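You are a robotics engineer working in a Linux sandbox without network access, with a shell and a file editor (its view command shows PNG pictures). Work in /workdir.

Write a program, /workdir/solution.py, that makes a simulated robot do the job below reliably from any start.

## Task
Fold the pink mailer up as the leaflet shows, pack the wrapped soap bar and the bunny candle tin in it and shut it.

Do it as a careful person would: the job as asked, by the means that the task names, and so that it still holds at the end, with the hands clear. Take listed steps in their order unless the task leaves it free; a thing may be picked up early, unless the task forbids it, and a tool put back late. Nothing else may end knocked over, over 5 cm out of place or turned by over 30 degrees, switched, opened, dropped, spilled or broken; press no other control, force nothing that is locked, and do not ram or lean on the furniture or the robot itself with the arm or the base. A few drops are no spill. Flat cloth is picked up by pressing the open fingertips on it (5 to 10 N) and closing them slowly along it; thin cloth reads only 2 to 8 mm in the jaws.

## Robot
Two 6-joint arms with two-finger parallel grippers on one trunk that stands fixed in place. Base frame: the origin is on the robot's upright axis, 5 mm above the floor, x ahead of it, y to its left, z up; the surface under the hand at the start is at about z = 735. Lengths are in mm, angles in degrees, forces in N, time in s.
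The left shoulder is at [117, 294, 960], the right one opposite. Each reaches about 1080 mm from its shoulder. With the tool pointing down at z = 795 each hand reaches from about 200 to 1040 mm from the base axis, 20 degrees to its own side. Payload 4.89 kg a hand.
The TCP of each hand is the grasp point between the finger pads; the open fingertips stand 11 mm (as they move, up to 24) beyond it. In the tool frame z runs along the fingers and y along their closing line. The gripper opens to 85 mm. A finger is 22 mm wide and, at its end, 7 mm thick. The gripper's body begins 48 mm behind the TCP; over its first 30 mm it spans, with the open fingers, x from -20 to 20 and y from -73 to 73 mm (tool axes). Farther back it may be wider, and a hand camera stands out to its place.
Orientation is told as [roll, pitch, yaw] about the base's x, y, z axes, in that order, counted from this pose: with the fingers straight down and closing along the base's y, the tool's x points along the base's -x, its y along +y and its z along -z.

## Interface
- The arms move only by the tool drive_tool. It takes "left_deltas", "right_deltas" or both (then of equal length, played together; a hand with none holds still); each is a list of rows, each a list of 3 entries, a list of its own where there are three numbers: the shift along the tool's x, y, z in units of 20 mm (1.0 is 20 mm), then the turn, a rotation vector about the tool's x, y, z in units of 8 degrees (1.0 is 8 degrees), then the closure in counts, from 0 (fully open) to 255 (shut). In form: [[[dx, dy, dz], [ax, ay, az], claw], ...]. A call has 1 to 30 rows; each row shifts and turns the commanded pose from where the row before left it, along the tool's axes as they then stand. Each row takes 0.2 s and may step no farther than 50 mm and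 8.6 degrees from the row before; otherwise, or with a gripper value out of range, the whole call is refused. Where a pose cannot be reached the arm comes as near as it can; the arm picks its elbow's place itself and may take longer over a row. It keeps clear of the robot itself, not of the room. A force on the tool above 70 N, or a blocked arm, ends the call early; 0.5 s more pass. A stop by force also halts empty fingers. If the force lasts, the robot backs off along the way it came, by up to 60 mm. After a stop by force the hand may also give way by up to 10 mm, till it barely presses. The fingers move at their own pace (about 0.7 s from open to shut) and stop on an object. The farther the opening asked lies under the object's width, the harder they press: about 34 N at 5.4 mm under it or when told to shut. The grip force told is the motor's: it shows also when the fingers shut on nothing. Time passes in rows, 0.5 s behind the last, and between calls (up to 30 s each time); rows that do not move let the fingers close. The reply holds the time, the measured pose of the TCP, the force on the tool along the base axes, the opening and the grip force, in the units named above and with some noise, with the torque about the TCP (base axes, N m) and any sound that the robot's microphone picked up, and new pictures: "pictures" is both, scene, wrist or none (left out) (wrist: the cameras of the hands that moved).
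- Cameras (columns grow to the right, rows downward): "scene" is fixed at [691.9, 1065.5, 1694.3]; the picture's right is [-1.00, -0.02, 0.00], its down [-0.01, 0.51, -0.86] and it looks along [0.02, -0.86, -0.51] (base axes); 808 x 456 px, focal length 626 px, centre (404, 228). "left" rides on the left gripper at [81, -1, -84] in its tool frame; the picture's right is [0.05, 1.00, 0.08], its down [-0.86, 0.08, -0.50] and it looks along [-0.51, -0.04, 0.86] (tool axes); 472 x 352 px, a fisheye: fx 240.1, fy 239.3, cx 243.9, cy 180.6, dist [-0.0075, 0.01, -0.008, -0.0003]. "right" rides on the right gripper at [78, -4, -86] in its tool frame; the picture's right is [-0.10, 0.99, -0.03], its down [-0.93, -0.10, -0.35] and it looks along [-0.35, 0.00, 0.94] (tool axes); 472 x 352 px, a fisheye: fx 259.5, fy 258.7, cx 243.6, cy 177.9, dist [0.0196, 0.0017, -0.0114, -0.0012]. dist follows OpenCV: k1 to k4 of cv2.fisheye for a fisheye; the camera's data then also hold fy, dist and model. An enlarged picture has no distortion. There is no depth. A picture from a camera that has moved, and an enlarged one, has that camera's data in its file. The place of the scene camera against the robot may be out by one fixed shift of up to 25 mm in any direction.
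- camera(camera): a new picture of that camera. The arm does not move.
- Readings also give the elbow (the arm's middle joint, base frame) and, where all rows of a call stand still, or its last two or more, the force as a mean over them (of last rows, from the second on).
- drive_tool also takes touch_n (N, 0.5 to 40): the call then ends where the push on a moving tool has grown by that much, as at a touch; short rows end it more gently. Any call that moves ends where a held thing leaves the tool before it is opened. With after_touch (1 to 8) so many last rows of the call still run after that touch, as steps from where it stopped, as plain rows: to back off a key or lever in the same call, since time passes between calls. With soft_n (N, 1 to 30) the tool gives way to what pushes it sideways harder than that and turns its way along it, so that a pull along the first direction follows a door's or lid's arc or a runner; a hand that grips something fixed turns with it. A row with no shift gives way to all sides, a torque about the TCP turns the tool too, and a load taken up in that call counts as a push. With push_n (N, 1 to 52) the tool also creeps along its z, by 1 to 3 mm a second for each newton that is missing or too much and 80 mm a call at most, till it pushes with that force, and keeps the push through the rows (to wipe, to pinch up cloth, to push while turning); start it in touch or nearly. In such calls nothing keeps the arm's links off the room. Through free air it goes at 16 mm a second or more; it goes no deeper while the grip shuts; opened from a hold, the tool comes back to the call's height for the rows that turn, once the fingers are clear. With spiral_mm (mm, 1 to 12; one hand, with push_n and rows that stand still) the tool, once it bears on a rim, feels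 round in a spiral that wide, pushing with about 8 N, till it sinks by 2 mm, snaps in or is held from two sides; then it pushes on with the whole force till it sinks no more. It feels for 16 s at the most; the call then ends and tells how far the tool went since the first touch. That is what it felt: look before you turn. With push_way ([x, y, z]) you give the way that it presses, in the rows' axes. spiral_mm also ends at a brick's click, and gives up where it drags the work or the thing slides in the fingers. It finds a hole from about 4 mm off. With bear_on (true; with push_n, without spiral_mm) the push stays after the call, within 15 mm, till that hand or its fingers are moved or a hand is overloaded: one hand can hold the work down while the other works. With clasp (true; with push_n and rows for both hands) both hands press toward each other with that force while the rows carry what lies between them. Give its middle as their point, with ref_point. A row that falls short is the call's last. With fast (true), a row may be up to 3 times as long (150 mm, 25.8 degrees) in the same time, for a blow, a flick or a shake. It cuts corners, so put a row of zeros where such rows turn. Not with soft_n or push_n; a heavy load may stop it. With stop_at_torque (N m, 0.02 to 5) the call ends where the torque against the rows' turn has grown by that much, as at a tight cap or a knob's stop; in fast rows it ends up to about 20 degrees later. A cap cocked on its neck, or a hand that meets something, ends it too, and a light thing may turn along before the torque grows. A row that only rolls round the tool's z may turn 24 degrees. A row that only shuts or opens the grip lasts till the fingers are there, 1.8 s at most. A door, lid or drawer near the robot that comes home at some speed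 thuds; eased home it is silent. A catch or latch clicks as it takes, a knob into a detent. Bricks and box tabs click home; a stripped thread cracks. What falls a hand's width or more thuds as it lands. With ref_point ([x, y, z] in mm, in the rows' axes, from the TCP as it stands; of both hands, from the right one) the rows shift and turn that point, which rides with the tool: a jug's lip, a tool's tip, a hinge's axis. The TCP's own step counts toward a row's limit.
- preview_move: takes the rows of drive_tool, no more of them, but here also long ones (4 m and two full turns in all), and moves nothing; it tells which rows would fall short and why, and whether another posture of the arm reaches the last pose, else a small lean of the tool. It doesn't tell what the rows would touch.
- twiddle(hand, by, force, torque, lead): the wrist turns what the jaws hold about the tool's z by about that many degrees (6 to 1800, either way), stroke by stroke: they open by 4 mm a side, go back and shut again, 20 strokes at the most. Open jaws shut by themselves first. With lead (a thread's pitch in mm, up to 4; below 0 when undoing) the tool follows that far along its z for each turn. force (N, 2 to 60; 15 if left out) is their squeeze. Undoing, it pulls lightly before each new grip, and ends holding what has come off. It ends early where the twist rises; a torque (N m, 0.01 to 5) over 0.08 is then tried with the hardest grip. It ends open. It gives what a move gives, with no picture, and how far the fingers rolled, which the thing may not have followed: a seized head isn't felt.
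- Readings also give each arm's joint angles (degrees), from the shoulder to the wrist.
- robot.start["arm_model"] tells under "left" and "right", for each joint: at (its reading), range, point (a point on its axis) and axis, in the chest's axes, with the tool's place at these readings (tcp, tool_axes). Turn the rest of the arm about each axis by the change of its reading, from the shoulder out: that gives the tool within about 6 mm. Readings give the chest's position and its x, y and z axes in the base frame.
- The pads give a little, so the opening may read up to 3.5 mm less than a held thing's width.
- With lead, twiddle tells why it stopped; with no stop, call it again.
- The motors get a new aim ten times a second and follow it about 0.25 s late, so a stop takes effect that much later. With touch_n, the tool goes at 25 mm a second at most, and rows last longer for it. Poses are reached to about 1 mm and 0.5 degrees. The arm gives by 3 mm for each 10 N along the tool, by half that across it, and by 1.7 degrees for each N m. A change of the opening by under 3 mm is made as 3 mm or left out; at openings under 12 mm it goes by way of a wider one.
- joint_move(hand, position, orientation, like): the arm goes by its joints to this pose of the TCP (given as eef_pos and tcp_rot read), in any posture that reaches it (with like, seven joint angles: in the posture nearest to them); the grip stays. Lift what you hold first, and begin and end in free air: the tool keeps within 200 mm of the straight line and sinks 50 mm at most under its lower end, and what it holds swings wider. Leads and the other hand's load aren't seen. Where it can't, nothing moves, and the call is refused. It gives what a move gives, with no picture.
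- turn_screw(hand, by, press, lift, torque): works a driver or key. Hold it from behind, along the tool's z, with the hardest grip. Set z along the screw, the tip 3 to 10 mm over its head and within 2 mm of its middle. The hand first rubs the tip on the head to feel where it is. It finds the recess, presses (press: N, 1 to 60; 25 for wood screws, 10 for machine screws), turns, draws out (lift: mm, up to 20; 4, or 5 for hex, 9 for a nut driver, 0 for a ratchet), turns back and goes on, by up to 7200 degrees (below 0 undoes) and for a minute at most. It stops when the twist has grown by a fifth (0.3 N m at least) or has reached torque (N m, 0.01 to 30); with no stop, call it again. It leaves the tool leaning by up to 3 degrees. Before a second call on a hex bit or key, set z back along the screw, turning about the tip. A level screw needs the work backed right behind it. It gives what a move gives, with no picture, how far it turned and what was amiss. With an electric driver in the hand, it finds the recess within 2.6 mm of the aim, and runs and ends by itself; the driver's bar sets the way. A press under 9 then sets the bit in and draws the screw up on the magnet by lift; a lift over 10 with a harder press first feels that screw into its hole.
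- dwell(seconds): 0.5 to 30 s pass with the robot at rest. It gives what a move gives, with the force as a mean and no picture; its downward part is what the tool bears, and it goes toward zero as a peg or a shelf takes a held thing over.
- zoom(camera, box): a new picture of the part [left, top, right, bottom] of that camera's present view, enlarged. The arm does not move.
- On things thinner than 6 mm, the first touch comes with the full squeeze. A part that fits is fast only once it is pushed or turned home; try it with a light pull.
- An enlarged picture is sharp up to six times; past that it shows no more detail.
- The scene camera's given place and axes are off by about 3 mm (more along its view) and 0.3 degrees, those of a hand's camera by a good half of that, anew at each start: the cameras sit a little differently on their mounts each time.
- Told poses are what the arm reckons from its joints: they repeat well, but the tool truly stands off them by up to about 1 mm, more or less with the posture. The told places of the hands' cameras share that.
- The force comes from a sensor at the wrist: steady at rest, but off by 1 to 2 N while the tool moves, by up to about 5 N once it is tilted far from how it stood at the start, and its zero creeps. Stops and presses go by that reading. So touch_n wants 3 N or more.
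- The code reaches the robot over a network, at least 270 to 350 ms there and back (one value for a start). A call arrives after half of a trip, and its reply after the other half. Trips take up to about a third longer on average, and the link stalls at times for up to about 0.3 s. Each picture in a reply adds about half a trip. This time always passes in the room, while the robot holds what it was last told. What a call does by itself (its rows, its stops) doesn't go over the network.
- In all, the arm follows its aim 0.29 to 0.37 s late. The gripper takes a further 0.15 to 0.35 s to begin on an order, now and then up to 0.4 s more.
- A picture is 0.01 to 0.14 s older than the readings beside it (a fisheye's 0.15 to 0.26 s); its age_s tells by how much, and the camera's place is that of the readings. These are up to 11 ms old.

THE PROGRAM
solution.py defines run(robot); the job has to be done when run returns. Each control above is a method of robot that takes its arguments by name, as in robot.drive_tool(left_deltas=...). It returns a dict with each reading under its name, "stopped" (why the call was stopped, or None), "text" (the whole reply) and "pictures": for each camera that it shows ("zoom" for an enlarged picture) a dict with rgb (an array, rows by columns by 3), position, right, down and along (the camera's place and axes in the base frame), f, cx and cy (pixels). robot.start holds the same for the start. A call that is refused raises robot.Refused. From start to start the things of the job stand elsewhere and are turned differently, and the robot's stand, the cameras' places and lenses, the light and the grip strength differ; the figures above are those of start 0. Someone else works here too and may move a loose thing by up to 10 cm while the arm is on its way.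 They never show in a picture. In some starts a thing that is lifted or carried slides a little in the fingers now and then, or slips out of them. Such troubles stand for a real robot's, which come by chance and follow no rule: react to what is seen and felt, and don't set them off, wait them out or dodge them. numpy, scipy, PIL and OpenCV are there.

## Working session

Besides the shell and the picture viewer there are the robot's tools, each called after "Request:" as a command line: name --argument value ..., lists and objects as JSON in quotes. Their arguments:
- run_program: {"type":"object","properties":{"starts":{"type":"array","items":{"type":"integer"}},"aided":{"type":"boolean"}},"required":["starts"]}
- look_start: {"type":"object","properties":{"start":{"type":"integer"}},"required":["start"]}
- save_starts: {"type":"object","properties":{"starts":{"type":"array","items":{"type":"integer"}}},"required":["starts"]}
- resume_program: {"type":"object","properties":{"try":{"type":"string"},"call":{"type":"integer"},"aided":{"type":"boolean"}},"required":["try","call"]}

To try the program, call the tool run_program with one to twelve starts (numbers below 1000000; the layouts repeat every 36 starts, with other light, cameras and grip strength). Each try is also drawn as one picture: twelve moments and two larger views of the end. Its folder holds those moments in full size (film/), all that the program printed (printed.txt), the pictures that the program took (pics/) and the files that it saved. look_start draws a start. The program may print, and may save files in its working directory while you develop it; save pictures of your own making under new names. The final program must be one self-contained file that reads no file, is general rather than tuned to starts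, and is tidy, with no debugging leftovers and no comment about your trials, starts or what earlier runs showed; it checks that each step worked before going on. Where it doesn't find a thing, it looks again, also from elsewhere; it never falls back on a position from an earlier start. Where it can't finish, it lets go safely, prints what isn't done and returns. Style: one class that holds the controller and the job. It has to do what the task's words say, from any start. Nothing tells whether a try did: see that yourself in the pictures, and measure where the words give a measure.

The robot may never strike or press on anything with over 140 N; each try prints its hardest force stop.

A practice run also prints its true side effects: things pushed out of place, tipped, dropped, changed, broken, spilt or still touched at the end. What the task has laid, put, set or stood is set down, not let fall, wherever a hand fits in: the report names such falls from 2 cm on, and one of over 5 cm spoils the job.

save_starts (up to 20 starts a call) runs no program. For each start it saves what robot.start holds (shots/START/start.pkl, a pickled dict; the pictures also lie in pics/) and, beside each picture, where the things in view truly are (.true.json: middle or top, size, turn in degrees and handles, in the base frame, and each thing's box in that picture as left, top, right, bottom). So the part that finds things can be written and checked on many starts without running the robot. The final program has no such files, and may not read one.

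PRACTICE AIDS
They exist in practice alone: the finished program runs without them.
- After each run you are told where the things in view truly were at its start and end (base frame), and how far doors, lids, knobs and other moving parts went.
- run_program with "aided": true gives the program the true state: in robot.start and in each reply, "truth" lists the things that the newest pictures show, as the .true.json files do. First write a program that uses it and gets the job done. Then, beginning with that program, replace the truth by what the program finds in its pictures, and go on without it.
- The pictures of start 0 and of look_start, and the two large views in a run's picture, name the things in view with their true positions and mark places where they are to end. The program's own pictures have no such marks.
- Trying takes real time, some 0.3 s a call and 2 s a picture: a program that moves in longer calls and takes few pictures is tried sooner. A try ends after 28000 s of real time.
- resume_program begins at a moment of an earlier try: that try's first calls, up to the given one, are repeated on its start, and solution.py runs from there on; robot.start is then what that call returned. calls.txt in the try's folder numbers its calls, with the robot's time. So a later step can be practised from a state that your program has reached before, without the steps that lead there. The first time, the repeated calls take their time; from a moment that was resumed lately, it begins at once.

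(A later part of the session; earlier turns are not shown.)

```bash
cd /workdir && cat lib.py && cat prim.py && cat e9.py && cat mk && cat dry.py && cat L
```

```text
import numpy as np, cv2, pickle
from scipy.spatial.transform import Rotation as Rot
R0=np.diag([-1.,1.,-1.])
np.set_printoptions(precision=1,suppress=True,linewidth=200)
def V(*a): return np.array(a,float)
def unit(v): v=np.asarray(v,float); return v/np.linalg.norm(v)
def rot(ax,deg): return Rot.from_rotvec(unit(ax)*np.radians(deg)).as_matrix()
def Rz(d): return rot((0,0,1),d)
def Rx(d): return rot((1,0,0),d)
def Ry(d): return rot((0,1,0),d)
def sd(a): return np.sin(np.radians(a))
def cd(a): return np.cos(np.radians(a))
def ori(z,x):
    z=unit(z); x=np.asarray(x,float); x=unit(x-z*(x@z)); return np.column_stack([x,np.cross(z,x),z])
H=('left','right')
import builtins
def print(*a,**k):
    if __name__=='lib': return builtins.print(*a,**k)
    with open('log.txt','a') as f: builtins.print(*a,file=f,**k)
MIR=np.diag([1.,-1.,1.])
LIM=np.array([[-170,170],[-95,112],[2,164],[-66,273],[-170,170],[-175,175]],float)
def ik(h,p,R):
    """joint angles and points (base, elbow, wrist1, wrist2, wrist3) in the usual posture"""
    if h=='right': p=MIR@p; R=MIR@R@MIR
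    b=V(60,420,960); w=p-242*R[:,2]-b
    rr=np.hypot(w[0],w[1]); a=np.arctan2(w[1],w[0])+np.arcsin(min(1,134/rr))
    e=V(np.cos(a),np.sin(a),0); n=V(-e[1],e[0],0); z=R[:,2]
    j5=np.arccos(np.clip(-z@n,-1,1)); k=unit(np.cross(z,n))
    w1=w-100*k+134*n; D=np.linalg.norm(w1)
    c=(D*D-425**2-392**2)/(2*425*392); j3=np.arccos(np.clip(c,-1,1))
    j1=np.arctan2(w1@e,w1[2])-np.arctan2(392*np.sin(j3),425+392*np.cos(j3))
    j4=j1+j3+np.arctan2(k[2],k@e)
    j6=np.arctan2(-k@R[:,1],-k@R[:,0])
    q=np.degrees([-a,j1,j3,j4,j5,j6])
    if c>1: q[2]=817-D
    pts=np.array([b,b+425*(e*np.sin(j1)+V(0,0,np.cos(j1))),b+w1,b+w-100*k,b+w,n])
    return q,(pts@MIR if h=='right' else pts)
class Dev:
    def __init__(s,robot):
        s.r=robot; s.truth={}; s.n=0; s.take(robot.start)
        s.cmd={h:s.pose(h) for h in H}
        s.claw={h:int(np.clip(round(255*(1-s.last[h+'_opening']/85.)),0,255)) if s.last[h+'_gripper_force']<5 else 255 for h in H}
    def take(s,r):
        if 'left_eef_pos' in r: s.last=r
        s.fresh={}
        for t in r.get('truth') or []: s.truth[t['name']]=t; s.fresh[t['name']]=t
        return r
    def call(s,name,**k):
        s.n+=1
        return s.take(getattr(s.r,name)(**k))
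    def pose(s,h):
        return np.array(s.last[h+'_eef_pos'],float), Rot.from_euler('xyz',s.last[h+'_tcp_rot'],degrees=True).as_matrix()@R0
    def F(s,h): return np.array(s.last[h+'_contact_force'])
    def rows(s,h,way,ns):
        p,R=s.cmd[h]; out=[]; c=s.claw[h]
        for w,n in zip(way,ns):
            q,Q=w[0],w[1]
            if len(w)>2: c=w[2]
            rv=Rot.from_matrix(R.T@Q).as_rotvec()/n; d=(q-p)/n; dR=Rot.from_rotvec(rv).as_matrix()
            for i in range(n):
                out.append([list(map(float,R.T@d/20)),list(map(float,np.degrees(rv)/8)),int(c)]); R=R@dR
            p=q
        return out,(p,R),c
    def go(s,left=None,right=None,step=40,astep=8,still=0,say=True,**k):
        W={h:(w if isinstance(w,list) else [w]) for h,w in (('left',left),('right',right)) if w is not None}
        m=max(len(w) for w in W.values()); ns=[1]*m
        for h in W:
            W[h]=W[h]+[W[h][-1]]*(m-len(W[h]))
            p,R=s.cmd[h]
            for i,w in enumerate(W[h]):
                ns[i]=max(ns[i],int(np.ceil(np.linalg.norm(w[0]-p)/step-1e-6)),int(np.ceil(np.degrees(Rot.from_matrix(R.T@w[1]).magnitude())/astep-1e-6))); p,R=w[0],w[1]
        for h in W:
            p,R=s.cmd[h]
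            for w in W[h]:
                for kk in (.25,.5,.75,1):
                    q,pts=ik(h,p+(w[0]-p)*kk,R@Rot.from_rotvec(Rot.from_matrix(R.T@w[1]).as_rotvec()*kk).as_matrix())
                    u=((pts[1:5,:2]-(490,-491))@(-0.23,0.973)).min()
                    if u<50 or (q<LIM[:,0]).any() or (q>LIM[:,1]).any(): print('WARN',s.n,h,round(u),q.round())
                p,R=w[0],w[1]
        rows={}
        for h in W:
            rows[h],s.cmd[h],s.claw[h]=s.rows(h,W[h],ns)
            rows[h]+=[[[0,0,0],[0,0,0],int(s.claw[h])]]*still
        N=sum(ns)+still; pics=k.pop('pictures',None)
        for i in range(0,N,30):
            kk=dict(k)
            if pics and i+30>=N: kk['pictures']=pics
            r=s.call('drive_tool',**{h+'_deltas':rows[h][i:i+30] for h in W},**kk)
            if 'out of reach' in r['text'] and not r['stopped']: r['stopped']='SHORT'
            if r['stopped']: break
        if say:
            for h in W:
                p,R=s.pose(h)
                print(f'#{s.n} t{r["time"]:.0f} {h[0]} err',s.B.T@(p-s.cmd[h][0]),'F',s.B.T@s.F(h),'op',r[h+'_opening'],r['stopped'] or '',s.extra(r),s.ang())
        if r['stopped'] or s.REL:
            for h in W: s.cmd[h]=s.pose(h)
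            if 'held thing' not in r['stopped'] and 'touch_n' not in k: raise Exception(r['stopped'])
        return r
    REL=False
    B=np.eye(3); O=np.zeros(3)
    def extra(s,r):
        return ' | '.join(l for l in r['text'].split('\n') if l and not l.startswith(('time:','left_','right_','chest','left joints','right joints','stops so far','stopped in')))[:400]
    def frame(s):
        m=s.truth['pink mailer']; s.B=Rz(m['yaw']); s.O=V(m['centre'][0],m['centre'][1],m['foot_top_z'][0])
    def ang(s):
        return ' '.join(''.join(w[0] for w in n.split()[2:])+'=%.1f'%t['now'] for n,t in sorted(s.fresh.items()) if 'now' in t and abs(t['now'])>1.5)+''.join(' @%s y%d t%d'%(s.B.T@(V(*t['centre'])-s.O),t['yaw'],t['tilt']) for n,t in s.fresh.items() if n=='pink mailer')
    def angles(s): print('  ',s.ang())
    def angles0(s):
        print('   ',{''.join(w[0] for w in n.split()[2:]):t['now'] for n,t in sorted(s.fresh.items()) if 'now' in t and abs(t['now'])>0.3}, [ (s.B.T@(V(*t['centre'])-s.O),t['yaw'],t['tilt']) for n,t in s.fresh.items() if n=='pink mailer'])
    def project(s,cam,P):
        d=np.asarray(P,float)-cam['position']; x,y,z=d@cam['right'],d@cam['down'],d@cam['along']
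        if cam.get('model')=='fisheye':
            r=np.hypot(x,y)+1e-9; t=np.arctan2(r,z); k=cam['dist']; td=t*(1+k[0]*t**2+k[1]*t**4+k[2]*t**6+k[3]*t**8)
            return np.stack([cam['cx']+cam['f']*td*x/r,cam['cy']+cam['fy']*td*y/r],-1)
        return np.stack([cam['cx']+cam['f']*x/z,cam['cy']+cam['f']*y/z],-1)
    def save(s,name,pic):
        cv2.imwrite(name+'.png',pic['rgb'][:,:,::-1]); pickle.dump((pic,{h:s.pose(h) for h in H},s.fresh),open(name+'.pkl','wb'))
    def W(s,p): return s.O+s.B@np.asarray(p,float)
    def T(s,tip,z,x,off=(0,0,24),c=None):
        R=s.B@ori(z,x); p=s.W(tip)-R@V(*off)
        return (p,R) if c is None else (p,R,c)
    def tip(s,h,off=(0,0,24)):
        p,R=s.pose(h); return s.B.T@(p+R@V(*off)-s.O)
    def shot(s,name,P=(0,30,40),half=150):
        if not hasattr(s,'sc'): s.sc=s.call('camera',camera='scene')['pictures']['scene']
        sc=s.sc; P=s.W(P)
        u=s.project(sc,P); k=half*sc['f']/((P-sc['position'])@sc['along'])
        r=s.call('zoom',camera='scene',box=[max(0,int(u[0]-k*1.77)),max(0,int(u[1]-k)),min(807,int(u[0]+k*1.77)),min(455,int(u[1]+k))]); s.save(name,r['pictures']['zoom']); print(name,end=''); s.angles()
    def P(s,tip,R,off=(0,0,24),c=None):
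        R=s.B@R; p=s.W(tip)-R@V(*off)
        return (p,R) if c is None else (p,R,c)
    def S(s,g,tip,R,off=(0,0,24),c=None):
        p=V(*tip)-R@V(*off)
        if g<0: M=np.diag([-1.,1,1]); p=M@p; R=M@R@MIR
        return s.P(p,R,(0,0,0),c)
    def mv(s,g,way,R=None,off=(0,0,24),**k):
        out=[]
        for w in way:
            if isinstance(w[0],(tuple,np.ndarray)): out.append(s.S(g,w[0],w[1],off,*w[2:]))
            else: out.append(s.S(g,w,R,off))
        return s.go(**{H[g>0]:out},**k)
    def tp(s,g,off=(0,0,24)): return s.tip(H[g>0],V(*off)*V(1,g,1))*V(g,1,1)
    def nudge(s,h,v,**k):
        p,R=s.cmd[h]; return s.go(**{h:(p+s.B@V(*v),R)},**k)
    def mark(s,name):
        print('MARK',name,s.n); pickle.dump((s.cmd,s.claw,s.B,s.O,getattr(s,'z0',0)),open(f'mark{s.n}.pkl','wb'))
    def restore(s):
        if 'STATE' in globals(): s.cmd,s.claw,s.B,s.O,s.z0=pickle.loads(STATE)
def lean(az,t,spin=0):
    """hand leans by t toward azimuth az (camera on that side, then spun about its own axis)"""
    return Rz(az)@Ry(t)@Rz(spin)@np.diag([1.,-1,-1])
def tipz(w): return -33+np.sqrt(57.2**2-(w/2-5.5)**2)
def cl(w): return int(round(255*(1-w/85.)))
UP=V(0,0,1)
XF=(-11,0,24)
def press(d,g,tip,R,off,f=40,high=90):
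    tip=V(*tip); h=H[g>0]
    d.mv(g,[(tip+UP*high,R,255),tip+UP*6],R,off,say=0)
    d.mv(g,[tip-UP*0.42*f],R,off,step=6,say=0)
    F=d.B.T@d.F(h); d.nudge(h,(F[0]*0.35,F[1]*0.35,0))
def lift(d,g,hinge,out,L,R,a1=36,a2=60):
    hinge=V(*hinge,0); out=V(*out,0); p=hinge+out*(L+7)
    for attempt in range(4):
        d.mv(g,[(p+UP*35,R,255),p+UP*5,p+UP,p-UP*3.5],R,XF,say=0); z0=d.tp(g,XF)[2]
        d.mv(g,[hinge+out*(L-5)+UP*(z0-3)],R,XF,step=4)
        t=d.tp(g,XF); e=(t-hinge)@out; print('edge',round(e,1),round(z0,1),round(t[2]-z0,1))
        at=lambda a,i,dz=0:hinge+UP*(z0+dz)+(e-i)*(out*cd(a)+UP*sd(a))
        d.mv(g,[at(a,np.interp(a,(0,8,a1),(5,8.5,9)),np.interp(a,(0,8),(-2,0))) for a in (1.5,3,5,7,9,12,15,*np.linspace(19,a1,5))],R,XF)
        N=(d.tp(g,XF)-at(a1,9))@(out*cd(a1)+UP*sd(a1))
        if N>5: break
        print('LIFT FAILED')
    else: raise Exception('lift')
    a0=0.6*(a1-12); h=e*sd(a0)-1
    d.mv(g,[at(a1-8,7),at(a0+6,3),at(a0+2,-4),hinge+out*(e+3)+UP*(z0+1)]+[at(a,np.interp(a,(20,45),(5,1)),-h) for a in np.linspace(a0+1,a2,9)],R,XF)
def face(hinge,out,a,r):
    out=V(*out,0); return V(*hinge,1.4)+r*(out*cd(a)+UP*sd(a))+1.4*(out*sd(a)-UP*cd(a))
def fwp(a,dy=0,dz=0): return V(0,-51.5+dy,1.4+dz)+34*V(0,-cd(a),sd(a)),Rx(90-a)@lean(0,0)
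FING=np.array([(sx*x,sy*y,-z) for sx in(-1,1) for sy in(-1,1) for x,y,z in [(11,6,k) for k in range(0,38,4)]+[(7.5,12,6)]+[(7.5+6*k/38,13.5+17*k/38,11+k) for k in range(0,39,3)]],float)
def earpose(back,a,r=35,z=32):
    g=-1 if back else 1
    R=lean(np.interp(a,(30,150),(0,-90)),np.interp(a,(60,150),(36,18))) if back else lean(-90,5)
    u=V(cd(a),g*sd(a),0); n=V(-sd(a),g*cd(a),0); H=V(89.9,-g*51.5,0)
    p=H+r*u+UP*z; P=p+FING@R.T-H; P=P[(P[:,2]<54)&(P@u<48)]
    return p-n*((P@n).max()+1.4),R
def arc(r,a,x=0): return V(x,51.5+r*cd(a),1.4+r*sd(a))
def ears(d,g):
    for back in (1,0):
        p,R=earpose(back,-28)
        d.mv(g,[p+V(60,0,70),p+V(20,0,20),p] if back else [p+V(0,0,45),p],R)
        d.mv(g,[earpose(back,a) for a in range(-15,91,15)])
        d.mv(g,[earpose(back,a) for a in (105,120,135,150,160)])
        d.mv(g,[earpose(back,170)])
        p,R=earpose(back,145)
        d.mv(g,[p,p+V(0,-10*back,45)],R)
FR=lean(-90,0)
def holdbase(d,g): press(d,g,(26,-8,2.8),Rx(7)@Ry(6)@FR,(11,0,24),45)
def raise_side(d,g):
    R=lean(0,0)
    lift(d,g,(161,-21),(1,0),63,R,a1=42,a2=66)
    two=lambda f,b:(V(93.2+67*cd(f),-21,67*sd(f))+face((0,0),(1,0),f+b,50),Ry(f/5)@R)
    d.mv(g,[two(f,65) for f in range(20,51,10)],R,XF,step=8)
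    d.mv(g,[two(f,65) for f in range(60,91,10)],R,XF)
    d.mv(g,[two(90,b) for b in (75,85,95)],R,XF)
    d.mv(g,[two(90,70),two(85,45),two(65,35),two(40,25)],R,XF)
def straddle(th,r,t,slack=0):
    b=(th-90)/2; I=V(93.2-6.9*sd(b),0,64.5+6.9*cd(b))+r*V(cd(th),0,sd(th))+1.4*V(sd(th),0,-cd(th))
    w=(95+slack-I[0])/cd(t); R=Rx(6)@Ry(t)@FR
    return I+R@V(0,-w/2*np.sign(-R[0,1]),24-tipz(w)),R,cl(w)
def run(robot):
    d=Dev(robot); d.frame()
    d.go(right=(V(600,-200,1000),R0,255),pictures='scene',say=0)
    press(d,-1,(15,90,2.8),lean(0,35),(11,0,24),45)
    lift(d,1,(22,-51.5),(0,-1),62.8,FR)
    fw=lambda a,r=55:face((22,-51.5),(0,-1),a,r)
    d.mv(1,[fw(a) for a in range(80,151,10)]+[fw(157)],FR,XF)
    d.call('dwell',seconds=6)
    d.mv(1,[fw(a) for a in range(140,69,-14)]+[(22,-75,95)],FR,XF); d.nudge('left',(0,0,25),say=0)
    d.go(left=d.S(-1,(200,60,150),lean(0,35)),right=d.S(1,*fwp(90,0,50),c=cl(45)))
    d.mv(1,[fwp(90),(*fwp(90),255)])
    d.mv(1,[fwp(82,dz=40)],step=10)
    d.B=Rz(-85); d.O[:2]=(555,70)
    d.mv(1,[fwp(82,dz=40),fwp(90)],step=15,astep=4)
    d.mv(1,[(*fwp(90),cl(50))],still=3); d.mv(1,[fwp(90,dz=70),((100,0,130),lean(0,0),255)],pictures='scene'); d.frame()
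    g=-1
    press(d,-g,(0,-12,2.8),Ry(30)@FR,(0,-6,24),45)
    R=lean(90,0)
    d.mv(g,[((100,200,100),lean(45,0)),((0,278,60),R)])
    lift(d,g,(0,214),(0,1),56.8,R,a2=64)
    d.mv(g,[(0,255,30),(0,275,25),(0,275,50)],R,XF)
    R=lean(0,50,180); E=(11,0,24)
    d.mv(g,[(90,252,55),(88,252,19),(62,252,19)],R,E); d.shot('ledge',(-60,230,20),80)
    d.mv(g,[arc(201,a,62) for a in (8,12,16,21,27)],R,E)
    d.mv(g,[arc(200,a,58) for a in range(34,105,7)],R,E)
    d.mv(g,[arc(200,a,58) for a in range(94,43,-10)],R,E)
    d.mv(-g,[(0,-12,30),(30,-5,90)],Ry(30)@FR,say=0)
    press(d,-g,(172,0,2.8),lean(0,30),(11,0,24),40)
    d.mv(g,[arc(200,a,58) for a in range(54,145,10)],R,E)
    R=lean(0,10,180); E=(0,0,24); bw=lambda a:face((20,51.5),(0,1),a,54)+V(0,6,2)
    d.mv(g,[bw(a) for a in (130,138,145,151,157)],R,E)
    d.call('dwell',seconds=6)
    d.mv(g,[bw(140),arc(190,135,40),arc(195,100,50),arc(200,72,60),((200,130,150),lean(90,10)),((200,130,150),lean(20,25))],R,E,pictures='scene')
    d.mark('walls')
    ears(d,g)
    d.mv(-g,[(172,0,30),(185,0,100)],lean(0,30),say=0)
    press(d,g,(150,0,2.8),lean(0,30),(11,0,24),40)
    d.call('camera',camera='scene')
    ears(d,-g)
    d.mv(-g,[((235,-21,90),lean(0,0))]); d.mv(g,[(150,0,30),(150,0,90)],lean(0,30),pictures='scene'); d.shot('ears',(0,0,60),150)
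    holdbase(d,g)
    d.mark('ears')
    raise_side(d,-g); d.shot('side',(0,0,60),150)
    d.mark('raised')
#!/bin/bash
cd /workdir; cat lib.py prim.py $1 > solution.py
[ -n "$2" ] && python3 -c "print('STATE=',open('$2','rb').read())" >> solution.py
python3 -m py_compile solution.py
python3 dry.py
import runpy,pickle,json,os,sys,numpy as np
from scipy.spatial.transform import Rotation as Rot
R0=np.diag([-1.,1,-1])
class R:
    class Refused(Exception): pass
    def __init__(s):
        s.start=pickle.load(open('shots/4/start.pkl','rb')); s.start['truth']=json.load(open('shots/4/pics/000_scene.true.json'))['things']
        s.start['truth'][0].update(centre=[555,70,732],yaw=-85); s.st=dict(s.start); s.st['pictures']['zoom']=s.st['pictures']['scene']; s.st['stopped']=None
    def drive_tool(s,**k):
        for h in ('left','right'):
            if h+'_deltas' in k:
                p=np.array(s.st[h+'_eef_pos']); Q=Rot.from_euler('xyz',s.st[h+'_tcp_rot'],degrees=True).as_matrix()@R0; n=len(k[h+'_deltas']); assert n<=30
                for d,a,c in k[h+'_deltas']:
                    assert 0<=c<=255
                    p=p+Q@d*20; Q=Q@Rot.from_rotvec(np.radians(a)*8).as_matrix(); s.st[h+'_opening']=85*(1-c/255)
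                s.st[h+'_eef_pos']=p; s.st[h+'_tcp_rot']=Rot.from_matrix(Q@R0).as_euler('xyz',degrees=True)
        s.st['time']+=n*.2+.85
        return dict(s.st)
    def __getattr__(s,n): return lambda **k:dict(s.st)
r=R(); os.makedirs('/tmp/dry',exist_ok=True); os.chdir('/tmp/dry'); open('log.txt','w')
runpy.run_path('/workdir/solution.py')['run'](r); print('dry ok',r.st['time']); os.system('grep WARN log.txt|head -20')
#!/bin/bash
d=$(ls -d /workdir/runs/* | tail -1); ln -sfn $d /workdir/last; cat $d/log.txt | cut -c1-${1:-330}; tail -5 $d/printed.txt
```

```bash
cd /workdir && cat model.py && ls runs && cat shots/4/pics/*scene*.true.json | head -100
```

```text
from lib import *
def mir(P): return [(-x,y) for x,y in P[::-1]]
def sym(P): return P+mir(P)
EAR=[(89.9,54.8),(133.5,54.8),(137.4,58.7),(137.4,96.5),(112.5,111),(89.9,112.5)]
PAN={'base':(None,None,None,sym([(93.2,-51.5),(93.2,51.5)])),
 'fw':('base',(0,-51.5),(-1,0),sym([(0,-103.8),(5.2,-105.2),(9.1,-109),(10.5,-114.3),(90.6,-114.3),(90.6,-51.5)])),
 'bw':('base',(0,51.5),(1,0),sym([(90.6,51.5),(90.6,114.5)])),
 'l':('bw',(0,114.5),(1,0),sym([(82.6,114.5),(82.6,214)])),
 'tf':('l',(0,214),(1,0),sym([(77.5,214),(77.5,249),(75.8,257.2),(71,264.4),(64,269.1),(55.5,270.8)]))}
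for k,s in (('r',1),('l',-1)):
    f=(lambda P:P) if s>0 else mir
    PAN[k+'fe']=('fw',(s*89.9,0),(0,-s),f([(x,-y) for x,y in EAR[::-1]]))
    PAN[k+'be']=('bw',(s*89.9,0),(0,-s),f(EAR))
    PAN[k+'ow']=('base',(s*93.2,0),(0,-s),f([(93.2,-53),(156.3,-53),(156.3,53),(93.2,53)]))
    PAN[k+'wt']=(k+'ow',(s*156.3,0),(0,-s),f([(156.3,-48.8),(163.2,-48.5),(163.2,48.5),(156.3,48.8)]))
    PAN[k+'iw']=(k+'wt',(s*163.2,0),(0,-s),f([(163.2,-48.5),(224,-45.7),(224,-9.5),(227,-8),(227,8),(224,9.5),(224,45.7),(163.2,48.5)]))
    PAN[k+'lw']=('l',(s*82,0),(0,-s),f([(82,117.3),(91,118.3),(100,122),(109,128),(118,136),(127,147),(136,159.3),(136,188.5),(82,207.7)]))
def frames(A):
    F={}
    for n,(par,piv,ax,_) in PAN.items():
        if par is None: F[n]=(np.eye(3),V(0,0,1.4)); continue
        R,t=F[par]; Q=rot((*ax,0),A.get(n,0)); p=V(*piv,0); F[n]=(R@Q,t+R@(p-Q@p))
    return F
def pdist(P,poly):
    a=np.array(poly,float); b=np.roll(a,-1,0); q=P[:,None,:2]-a; e=b-a
    t=np.clip((q*e).sum(-1)/((e*e).sum(-1)+1e-9),0,1); d=np.linalg.norm(q-t[...,None]*e,axis=-1).min(1)
    c=((a[:,1]>P[:,None,1])!=(b[:,1]>P[:,None,1]))&(q[...,0]<e[:,0]*q[...,1]/(e[:,1]+1e-12))
    d[c.sum(1)%2==1]=0
    return np.hypot(d,P[:,2])-1.4
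def tipz(w): return -33+np.sqrt(57.2**2-(w/2-5.5)**2)
def prism(poly,hx,step=3):
    out=[]; poly=np.array(poly,float)
    hx=np.broadcast_to(hx,len(poly))
    for i in range(len(poly)):
        j=(i+1)%len(poly); a,b=poly[i],poly[j]
        for t in np.linspace(0,1,int(np.linalg.norm(a-b)/step)+2)[:-1]:
            h=hx[i]+(hx[j]-hx[i])*t
            for x in np.linspace(-h,h,int(2*h/step)+2): out.append((x,*(a+(b-a)*t)))
    return np.array(out)
import functools
@functools.lru_cache(None)
def hand(w):
    t=tipz(w); y=w/2; G={}
    two=lambda P:np.vstack([P,P*V(1,-1,1)])
    G['pad']=two(prism([(y,t),(y+6.3,t),(y+6.3,t-37.5),(y,t-37.5)],11,2.5))
    G['fol']=two(prism([(y+7,t-6),(y+12,t-6),(y+13.5,t-11),(y+30.5,t-49),(y+28,t-57),(y+2,t-49)],[7.5,7.5,7.5,13.5,13.5,13.5]))
    c=V(np.interp(w,[0,42,85],[56,59,62]),np.interp(w,[0,42,85],[-65,-76,-87]))
    G['link']=two(np.vstack([prism([(y+31,t-50),c+V(6,2),c+V(3,-6),(35,-90)],12,4),prism([(y+2,t-60),(y+13,t-60),(19,-80),(7,-80)],19,4)]))
    cyl=np.array([(40*cd(a),40*sd(a),z) for a in range(0,360,8) for z in range(-240,-99,5)])
    G['body']=np.vstack([prism([(-22,-48),(22,-48),(42,-82),(38,-100),(-38,-100),(-42,-82)],15,4),cyl])
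    G['box']=prism([(-55,-122),(-55,-83),(-30,-83),(-30,-122)],20,4)[:,[1,0,2]]
    G['cam']=prism([(63,-93),(86,-82),(98,-107),(75,-118),(38,-128),(38,-117)],15,4)[:,[1,0,2]]
    return G
def clear(p,R,w,A,lim=6):
    """p,R in box frame; lists (part,panel,dist) nearer than lim"""
    out=[]; F=frames(A)
    for g,P in hand(int(round(w))).items():
        P=P@R.T+p
        if P[:,2].min()<lim and g!='pad': out.append((g,'table',round(P[:,2].min(),1)))
        for n,(Q,t) in F.items():
            L=(P-t)@Q; L=L[np.abs(L[:,2])<lim+1.4]
            if len(L):
                d=pdist(L,PAN[n][3]).min()
                if d<lim: out.append((g,n,round(d,1)))
    return ' '.join(f'{g}/{n}:{d}' for g,n,d in out)
def handgap(a,b):
    from scipy.spatial import cKDTree
    P=[np.vstack(list(hand(int(w)).values()))[::3]@R.T+p for p,R,w in (a,b)]
    return cKDTree(P[0]).query(P[1])[0].min()
003_start1
004_start4
005_start25
006_start25
007_start4
008_start4
009_start4
010_start4
011_start4
012_start112
012_start148
012_start40
012_start76
013_start4
014_start4
015_start4
016_start4
017_start4
018_start4
019_start4
020_start4
{"time_s": 0.0, "things": [{"name": "pink mailer", "centre": [591.0, 77.0, 732.0], "size": [186.0, 103.0, 3.0], "yaw": -81.0, "tilt": 0, "foot_top_z": [731.0, 734.0], "box": [282, 226, 392, 307]}, {"name": "wrapped soap bar", "centre": [876.0, -35.0, 742.0], "size": [76.0, 48.0, 22.0], "yaw": -132.0, "tilt": 0, "foot_top_z": [731.0, 752.0], "box": [439, 146, 475, 189]}, {"name": "pink mailer inside", "top": [595.0, 78.0, 734.0], "size": [142.0, 76.0], "yaw": -81.0}, {"name": "bunny candle tin", "centre": [723.0, 304.0, 740.0], "size": [53.0, 53.0, 18.0], "yaw": 104.0, "tilt": 0, "foot_top_z": [731.0, 749.0], "box": [259, 143, 286, 170]}, {"name": "pink mailer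 left inner wall", "centre": [560.0, 268.0, 732.0], "handles": [[556.0, 291.0, 732.0]], "moves": "turns", "axis": [0.99, 0.16, 0.0], "pivot": [565.0, 238.0, 732.0], "now": -0.0, "shut_open": [90.0, 0.0], "box": [221, 208, 269, 262]}, {"name": "pink mailer left wall top", "centre": [565.0, 235.0, 732.0], "moves": "turns", "axis": [0.99, 0.16, 0.0], "pivot": [566.0, 231.0, 732.0], "now": -0.0, "shut_open": [90.0, 0.0], "box": [250, 216, 272, 263]}, {"name": "pink mailer left outer wall", "centre": [571.0, 200.0, 732.0], "moves": "turns", "axis": [0.99, 0.16, 0.0], "pivot": [576.0, 169.0, 732.0], "now": -0.0, "shut_open": [90.0, 0.0], "box": [252, 215, 303, 275]}, {"name": "pink mailer right inner wall", "centre": [622.0, -114.0, 732.0], "handles": [[625.0, -137.0, 732.0]], "moves": "turns", "axis": [-0.99, -0.16, 0.0], "pivot": [617.0, -84.0, 732.0], "now": -0.0, "shut_open": [90.0, 0.0], "box": [416, 269, 447, 309]}, {"name": "pink mailer right wall top", "centre": [616.0, -81.0, 732.0], "moves": "turns", "axis": [-0.99, -0.16, 0.0], "pivot": [616.0, -77.0, 732.0], "now": -0.0, "shut_open": [90.0, 0.0], "box": [413, 268, 426, 299]}, {"name": "pink mailer right front ear", "centre": [528.0, -47.0, 732.0], "handles": [[535.0, -63.0, 732.0]], "moves": "turns", "axis": [-0.99, -0.16, 0.0], "pivot": [522.0, -25.0, 732.0], "now": -0.0, "shut_open": [90.0, 0.0], "box": [362, 308, 395, 341]}, {"name": "pink mailer left back ear", "centre": [653.0, 201.0, 732.0], "handles": [[647.0, 217.0, 732.0]], "moves": "turns", "axis": [0.99, 0.16, 0.0], "pivot": [659.0, 179.0, 732.0], "now": 0.0, "shut_open": [90.0, 0.0], "box": [283, 196, 315, 225]}, {"name": "pink mailer right outer wall", "centre": [611.0, -46.0, 732.0], "moves": "turns", "axis": [-0.99, -0.16, 0.0], "pivot": [606.0, -15.0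, 732.0], "now": -0.0, "shut_open": [90.0, 0.0], "box": [375, 256, 424, 315]}, {"name": "pink mailer left front ear", "centre": [492.0, 175.0, 732.0], "handles": [[493.0, 192.0, 732.0]], "moves": "turns", "axis": [0.99, 0.16, 0.0], "pivot": [494.0, 152.0, 732.0], "now": -0.0, "shut_open": [90.0, 0.0], "box": [252, 270, 283, 306]}, {"name": "pink mailer left lid wing", "centre": [736.0, 207.0, 732.0], "handles": [[742.0, 231.0, 732.0]], "moves": "turns", "axis": [0.99, 0.16, 0.0], "pivot": [738.0, 184.0, 732.0], "now": 0.0, "shut_open": [90.0, 0.0], "box": [303, 158, 336, 198]}, {"name": "striped carousel roof", "centre": [556.0, 483.0, 753.0], "size": [144.0, 144.0, 45.0], "yaw": -97.0, "tilt": 0, "foot_top_z": [731.0, 775.0], "box": [118, 156, 190, 221]}, {"name": "pink mailer right back ear", "centre": [689.0, -21.0, 732.0], "handles": [[688.0, -38.0, 732.0]], "moves": "turns", "axis": [-0.99, -0.16, 0.0], "pivot": [688.0, 2.0, 732.0], "now": 0.0, "shut_open": [90.0, 0.0], "box": [392, 227, 422, 261]}]}
```

View /workdir/start0/pics/000_scene.png

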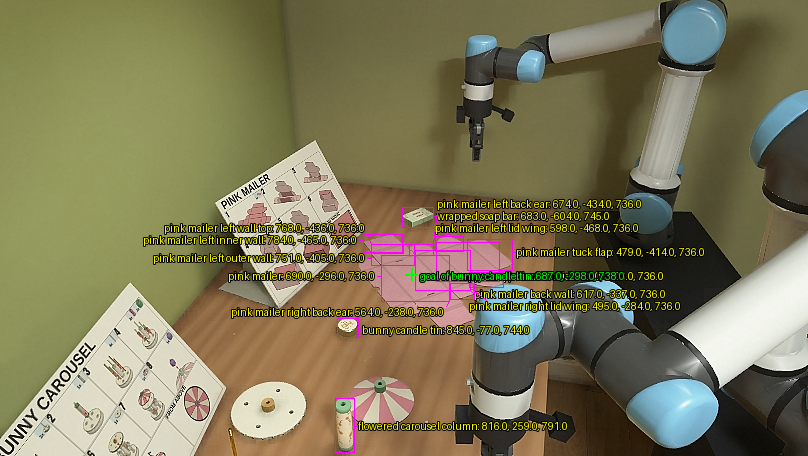

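```bash
cd /workdir && sed -i 's/^import builtins$/import builtins,os\nDRY=os.getcwd()=="\/tmp\/dry"/' lib.py && sed -i 's/if N>5: break/if N>5 or DRY: break/' prim.py && ./mk e9.py; ls v; ls runs/020_start4 runs/020_start4/*/ | head -60
```

```text
dry ok 169.14999999999995
a.png
b.png
leaf.png
ov0.png
ov1.png
ov2.png
runs/020_start4:
calls.txt
ears.pkl
ears.png
film
film.png
log.txt
mark37.pkl
mark69.pkl
mark77.pkl
pics
printed.txt
side.pkl
side.png
solution.py

runs/020_start4/film/:
00_0s.png
01_14s.png
02_28s.png
03_49s.png
04_68s.png
05_81s.png
06_100s.png
07_111s.png
08_135s.png
09_155s.png
10_163s.png
11_187s.png

runs/020_start4/pics/:
000_left.json
000_left.png
000_right.json
000_right.png
000_scene.json
000_scene.png
001_scene.json
001_scene.png
023_scene.json
023_scene.png
051_scene.json
051_scene.png
070_scene.json
070_scene.png
084_scene.json
084_scene.png
085_scene.json
085_scene.png
086_zoom.json
086_zoom.png
099_zoom.json
099_zoom.png
```

Request:
run_program --starts '[4]' --aided true

```text
start 4: the program crashed; ended at 76 s after 28 calls; force stops 0; side effects: gift mailer is still touched; picture: runs/021_start4/film.png
truly, at the start (base frame, mm): pink mailer middle [591.0, 77.0, 732.0], turned -81.0 degrees; wrapped soap bar middle [876.0, -35.0, 742.0], turned -132.0 degrees; pink mailer inside top [595.0, 78.0, 734.0], turned -81.0 degrees; bunny candle tin middle [723.0, 304.0, 740.0], turned 104.0 degrees; pink mailer left inner wall middle [560.0, 268.0, 732.0], turned to -0.0 degrees (shut 90.0, open 0.0); pink mailer left wall top middle [565.0, 235.0, 732.0], turned to -0.0 degrees (shut 90.0, open 0.0); pink mailer left outer wall middle [571.0, 200.0, 732.0], turned to -0.0 degrees (shut 90.0, open 0.0); pink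 mailer right inner wall middle [622.0, -114.0, 732.0], turned to -0.0 degrees (shut 90.0, open 0.0); pink mailer right wall top middle [616.0, -81.0, 732.0], turned to -0.0 degrees (shut 90.0, open 0.0); pink mailer right front ear middle [528.0, -47.0, 732.0], turned to -0.0 degrees (shut 90.0, open 0.0); pink mailer left back ear middle [653.0, 201.0, 732.0], turned to 0.0 degrees (shut 90.0, open 0.0); pink mailer right outer wall middle [611.0, -46.0, 732.0], turned to -0.0 degrees (shut 90.0, open 0.0); pink mailer left front ear middle [492.0, 175.0, 732.0], turned to -0.0 degrees (shut 90.0, open 0.0); pink mailer left lid wing middle [736.0, 207.0, 732.0], turned to 0.0 degrees (shut 90.0, open 0.0); striped carousel roof middle [556.0, 483.0, 753.0], turned -97.0 degrees; pink mailer right back ear middle [689.0, -21.0, 732.0], turned to 0.0 degrees (shut 90.0, open 0.0)
truly, at the end (base frame, mm): pink mailer middle [555.0, 69.0, 732.0], turned -85.0 degrees; wrapped soap bar middle [876.0, -35.0, 742.0], turned -132.0 degrees; pink mailer inside top [559.0, 70.0, 734.0], turned -85.0 degrees; bunny candle tin middle [723.0, 304.0, 740.0], turned 104.0 degrees; pink mailer front wall middle [503.0, 65.0, 764.0], turned to 89.0 degrees (shut 90.0, open 0.0); pink mailer tuck flap middle [792.0, 90.0, 747.0], turned to 29.6 degrees (shut 90.0, open 0.0); pink mailer back wall middle [638.0, 77.0, 732.0], turned to -0.0 degrees (shut 90.0, open 0.0); pink mailer right front ear middle [505.0, -47.0, 762.0], turned to -20.1 degrees (shut 90.0, open 0.0); pink mailer right outer wall middle [566.0, -55.0, 732.0], turned to 0.2 degrees (shut 90.0, open 0.0); pink mailer left front ear middle [486.0, 175.0, 762.0], turned to -20.1 degrees (shut 90.0, open 0.0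); pink mailer left outer wall middle [544.0, 194.0, 732.0], turned to 0.2 degrees (shut 90.0, open 0.0); pink mailer lid middle [719.0, 84.0, 733.0], turned to 0.3 degrees (shut 90.0, open 0.0); pink mailer right back ear middle [646.0, -36.0, 732.0], turned to 0.1 degrees (shut 90.0, open 0.0); pink mailer right wall top middle [569.0, -90.0, 733.0], turned to -0.0 degrees (shut 90.0, open 0.0); pink mailer left back ear middle [626.0, 189.0, 732.0], turned to 0.2 degrees (shut 90.0, open 0.0); pink mailer left lid wing middle [709.0, 188.0, 733.0], turned to 0.1 degrees (shut 90.0, open 0.0)
truly, parts that move: pink mailer left inner wall turns from 90 (shut) to 0 (open) degrees: -0 at the start, -0 to -0 on the way, -0 at the end; pink mailer left wall top turns from 90 (shut) to 0 (open) degrees: -0 at the start, -0 to -0 on the way, -0 at the end; pink mailer left outer wall turns from 90 (shut) to 0 (open) degrees: -0 at the start, -0 to 0.7 on the way, 0.2 at the end; pink mailer right inner wall turns from 90 (shut) to 0 (open) degrees: -0 at the start, -0 to -0 on the way, -0 at the end; pink mailer right wall top turns from 90 (shut) to 0 (open) degrees: -0 at the start, -0 to -0 on the way, -0 at the end; pink mailer right front ear turns from 90 (shut) to 0 (open) degrees: -0 at the start, -41.7 to -0 on the way, -20.1 at the end; pink mailer left back ear turns from 90 (shut) to 0 (open) degrees: 0 at the start, 0 to 0.2 on the way, 0.2 at the end; pink mailer right outer wall turns from 90 (shut) to 0 (open) degrees: -0 at the start, -0 to 0.8 on the way, 0.2 at the end
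Traceback (most recent call last):
  File "solution.py", line 232, in run
    d.mv(g,[(90,252,55),(88,252,19),(62,252,19)],R,E); d.shot('ledge',(-60,230,20),80)
    ~~~~^^^^^^^^^^^^^^^^^^^^^^^^^^^^^^^^^^^^^^^^^^^^^
  File "solution.py", line 142, in mv
    return s.go(**{H[g>0]:out},**k)
           ~~~~^^^^^^^^^^^^^^^^^^^^
  File "solution.py", line 98, in go
    if 'held thing' not in r['stopped'] and 'touch_n' not in k: raise Exception(r['stopped'])
                                                                ^^^^^^^^^^^^^^^^^^^^^^^^^^^^^
Exception: SHORT
```

```bash
cd /workdir && ./L; tail -3 last/calls.txt | cut -c1-1500
```

```text
#4 t8 l err [-0.2  3.8 18.2] F [ 0.8 -1.2 39.5] op 0.0    @[0. 0. 1.] y-81 t0
#6 t14 r err [-0.8 -4.9  2.8] F [  1.4 -15.4  10.8] op 0.0    @[0. 0. 1.] y-81 t0
edge 62.8 -0.3 -0.3
#7 t17 r err [ 0.2 -8.   1.9] F [  5.6 -24.9  10. ] op 0.0   fw=32.3 @[0.2 1.  1. ] y-80 t0
#8 t21 r err [-1.2 -2.   1.2] F [-0.4 -5.7  1.7] op 0.0   fw=58.2 @[0.2 1.  1. ] y-80 t0
#9 t24 r err [-1.2 -6.9  5.5] F [  2.2 -20.1  12.4] op 0.0   fw=147.1 lfe=-21.0 rfe=-21.0 @[0.2 1.  1. ] y-80 t0
#11 t34 r err [0.3 0.5 0.3] F [ 0.5 -0.2 -0.5] op 0.0   fw=89.0 lfe=-20.1 rfe=-20.1 @[0.2 1.  2. ] y-80 t0
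#13 t40 l err [-0.3 -0.1  0.1] F [ 0.7  0.4 -2.2] op 0.0   fw=89.0 lfe=-20.1 rfe=-20.1 @[0.2 1.  1. ] y-80 t0
#13 t40 r err [0.1 0.5 0.9] F [-0.1  0.   0.1] op 44.7   fw=89.0 lfe=-20.1 rfe=-20.1 @[0.2 1.  1. ] y-80 t0
#14 t42 r err [-0.   0.8  1. ] F [-0.2  0.4  0.8] op 2.9   fw=89.6 lfe=-20.1 rfe=-20.1 @[1.1 0.8 2. ] y-81 t0
#15 t44 r err [-0.2  0.4  0.5] F [ 0.2  0.3 -1.1] op 2.9   fw=74.8 lfe=-20.1 rfe=-20.1 @[ 1.  -0.2 35. ] y-81 t7
#16 t46 r err [-0.2  0.4  0.9] F [0.6 0.7 1. ] op 2.9   fw=89.8 lfe=-20.1 rfe=-20.1 @[1.1 0.9 2. ] y-85 t0
#17 t49 r err [-0.2  0.2  0.8] F [ 0.5 -0.   1. ] op 49.9   fw=89.1 lfe=-20.1 rfe=-20.1 @[ 1.  -0.1  1. ] y-85 t0
#18 t51 r err [-0.   0.2  0.6] F [-0.1  0.1  0. ] op 0.0   fw=89.1 rfe=-20.1 @[ 1.  -0.1  1. ] y-85 t0
#21 t58 r err [-1.5  3.9 15.5] F [-1.3  0.5 33. ] op 0.0   fw=89.0 lfe=-20.1 rfe=-20.1 @[0. 0. 1.] y-85 t0
#22 t62 l err [-0.7 -0.7  0.6] F [ 0.4 -0.2  0.3] op 0.0   fw=89.0 lfe=-20.1 rfe=-20.1 @[0. 0. 1.] y-85 t0
#24 t66 l err [-0.5  5.5  3.3] F [ 0.9 15.2  2.7] op 0.0   fw=89.0 lfe=-20.1 rfe=-20.1 @[0. 0. 1.] y-85 t0
edge 57.8 0.1 0.1
#25 t69 l err [-0.9  5.3  6.1] F [ 0.1 15.6  7. ] op 0.0   fw=89.0 lfe=-20.1 rfe=-20.1 tf=39.3 @[0. 0. 1.] y-85 t0
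#26 t73 l err [-0.6  1.2  2. ] F [0.4 4.  1.7] op 0.0   fw=89.0 lfe=-20.1 rfe=-20.1 tf=63.6 @[0. 0. 1.] y-85 t0
#27 t75 l err [-0.6 -0.8  0.8] F [ 0.4 -0.5  0.2] op 0.0   fw=89.0 lfe=-20.1 rfe=-20.1 tf=29.6 @[0. 0. 1.] y-85 t0
#28 t76 l err [70.6 27.7 46.9] F [ 0.5 -0.2  0.7] op 0.0 SHORT left hand out of reach, approached as far as the arm can: row 3 (row 3: joint 6 at its end (1 is at the shoulder); short by 11.0 mm and 9.0 degrees) fw=89.0 lfe=-20.1 rfe=-20.1 tf=29.6 @[0. 0. 1.] y-85 t0
           ~~~~^^^^^^^^^^^^^^^^^^^^
  File "solution.py", line 98, in go
    if 'held thing' not in r['stopped'] and 'touch_n' not in k: raise Exception(r['stopped'])
                                                                ^^^^^^^^^^^^^^^^^^^^^^^^^^^^^
Exception: SHORT
26 73.0 s drive_tool
27 74.6 s drive_tool
28 76.3 s drive_tool
```

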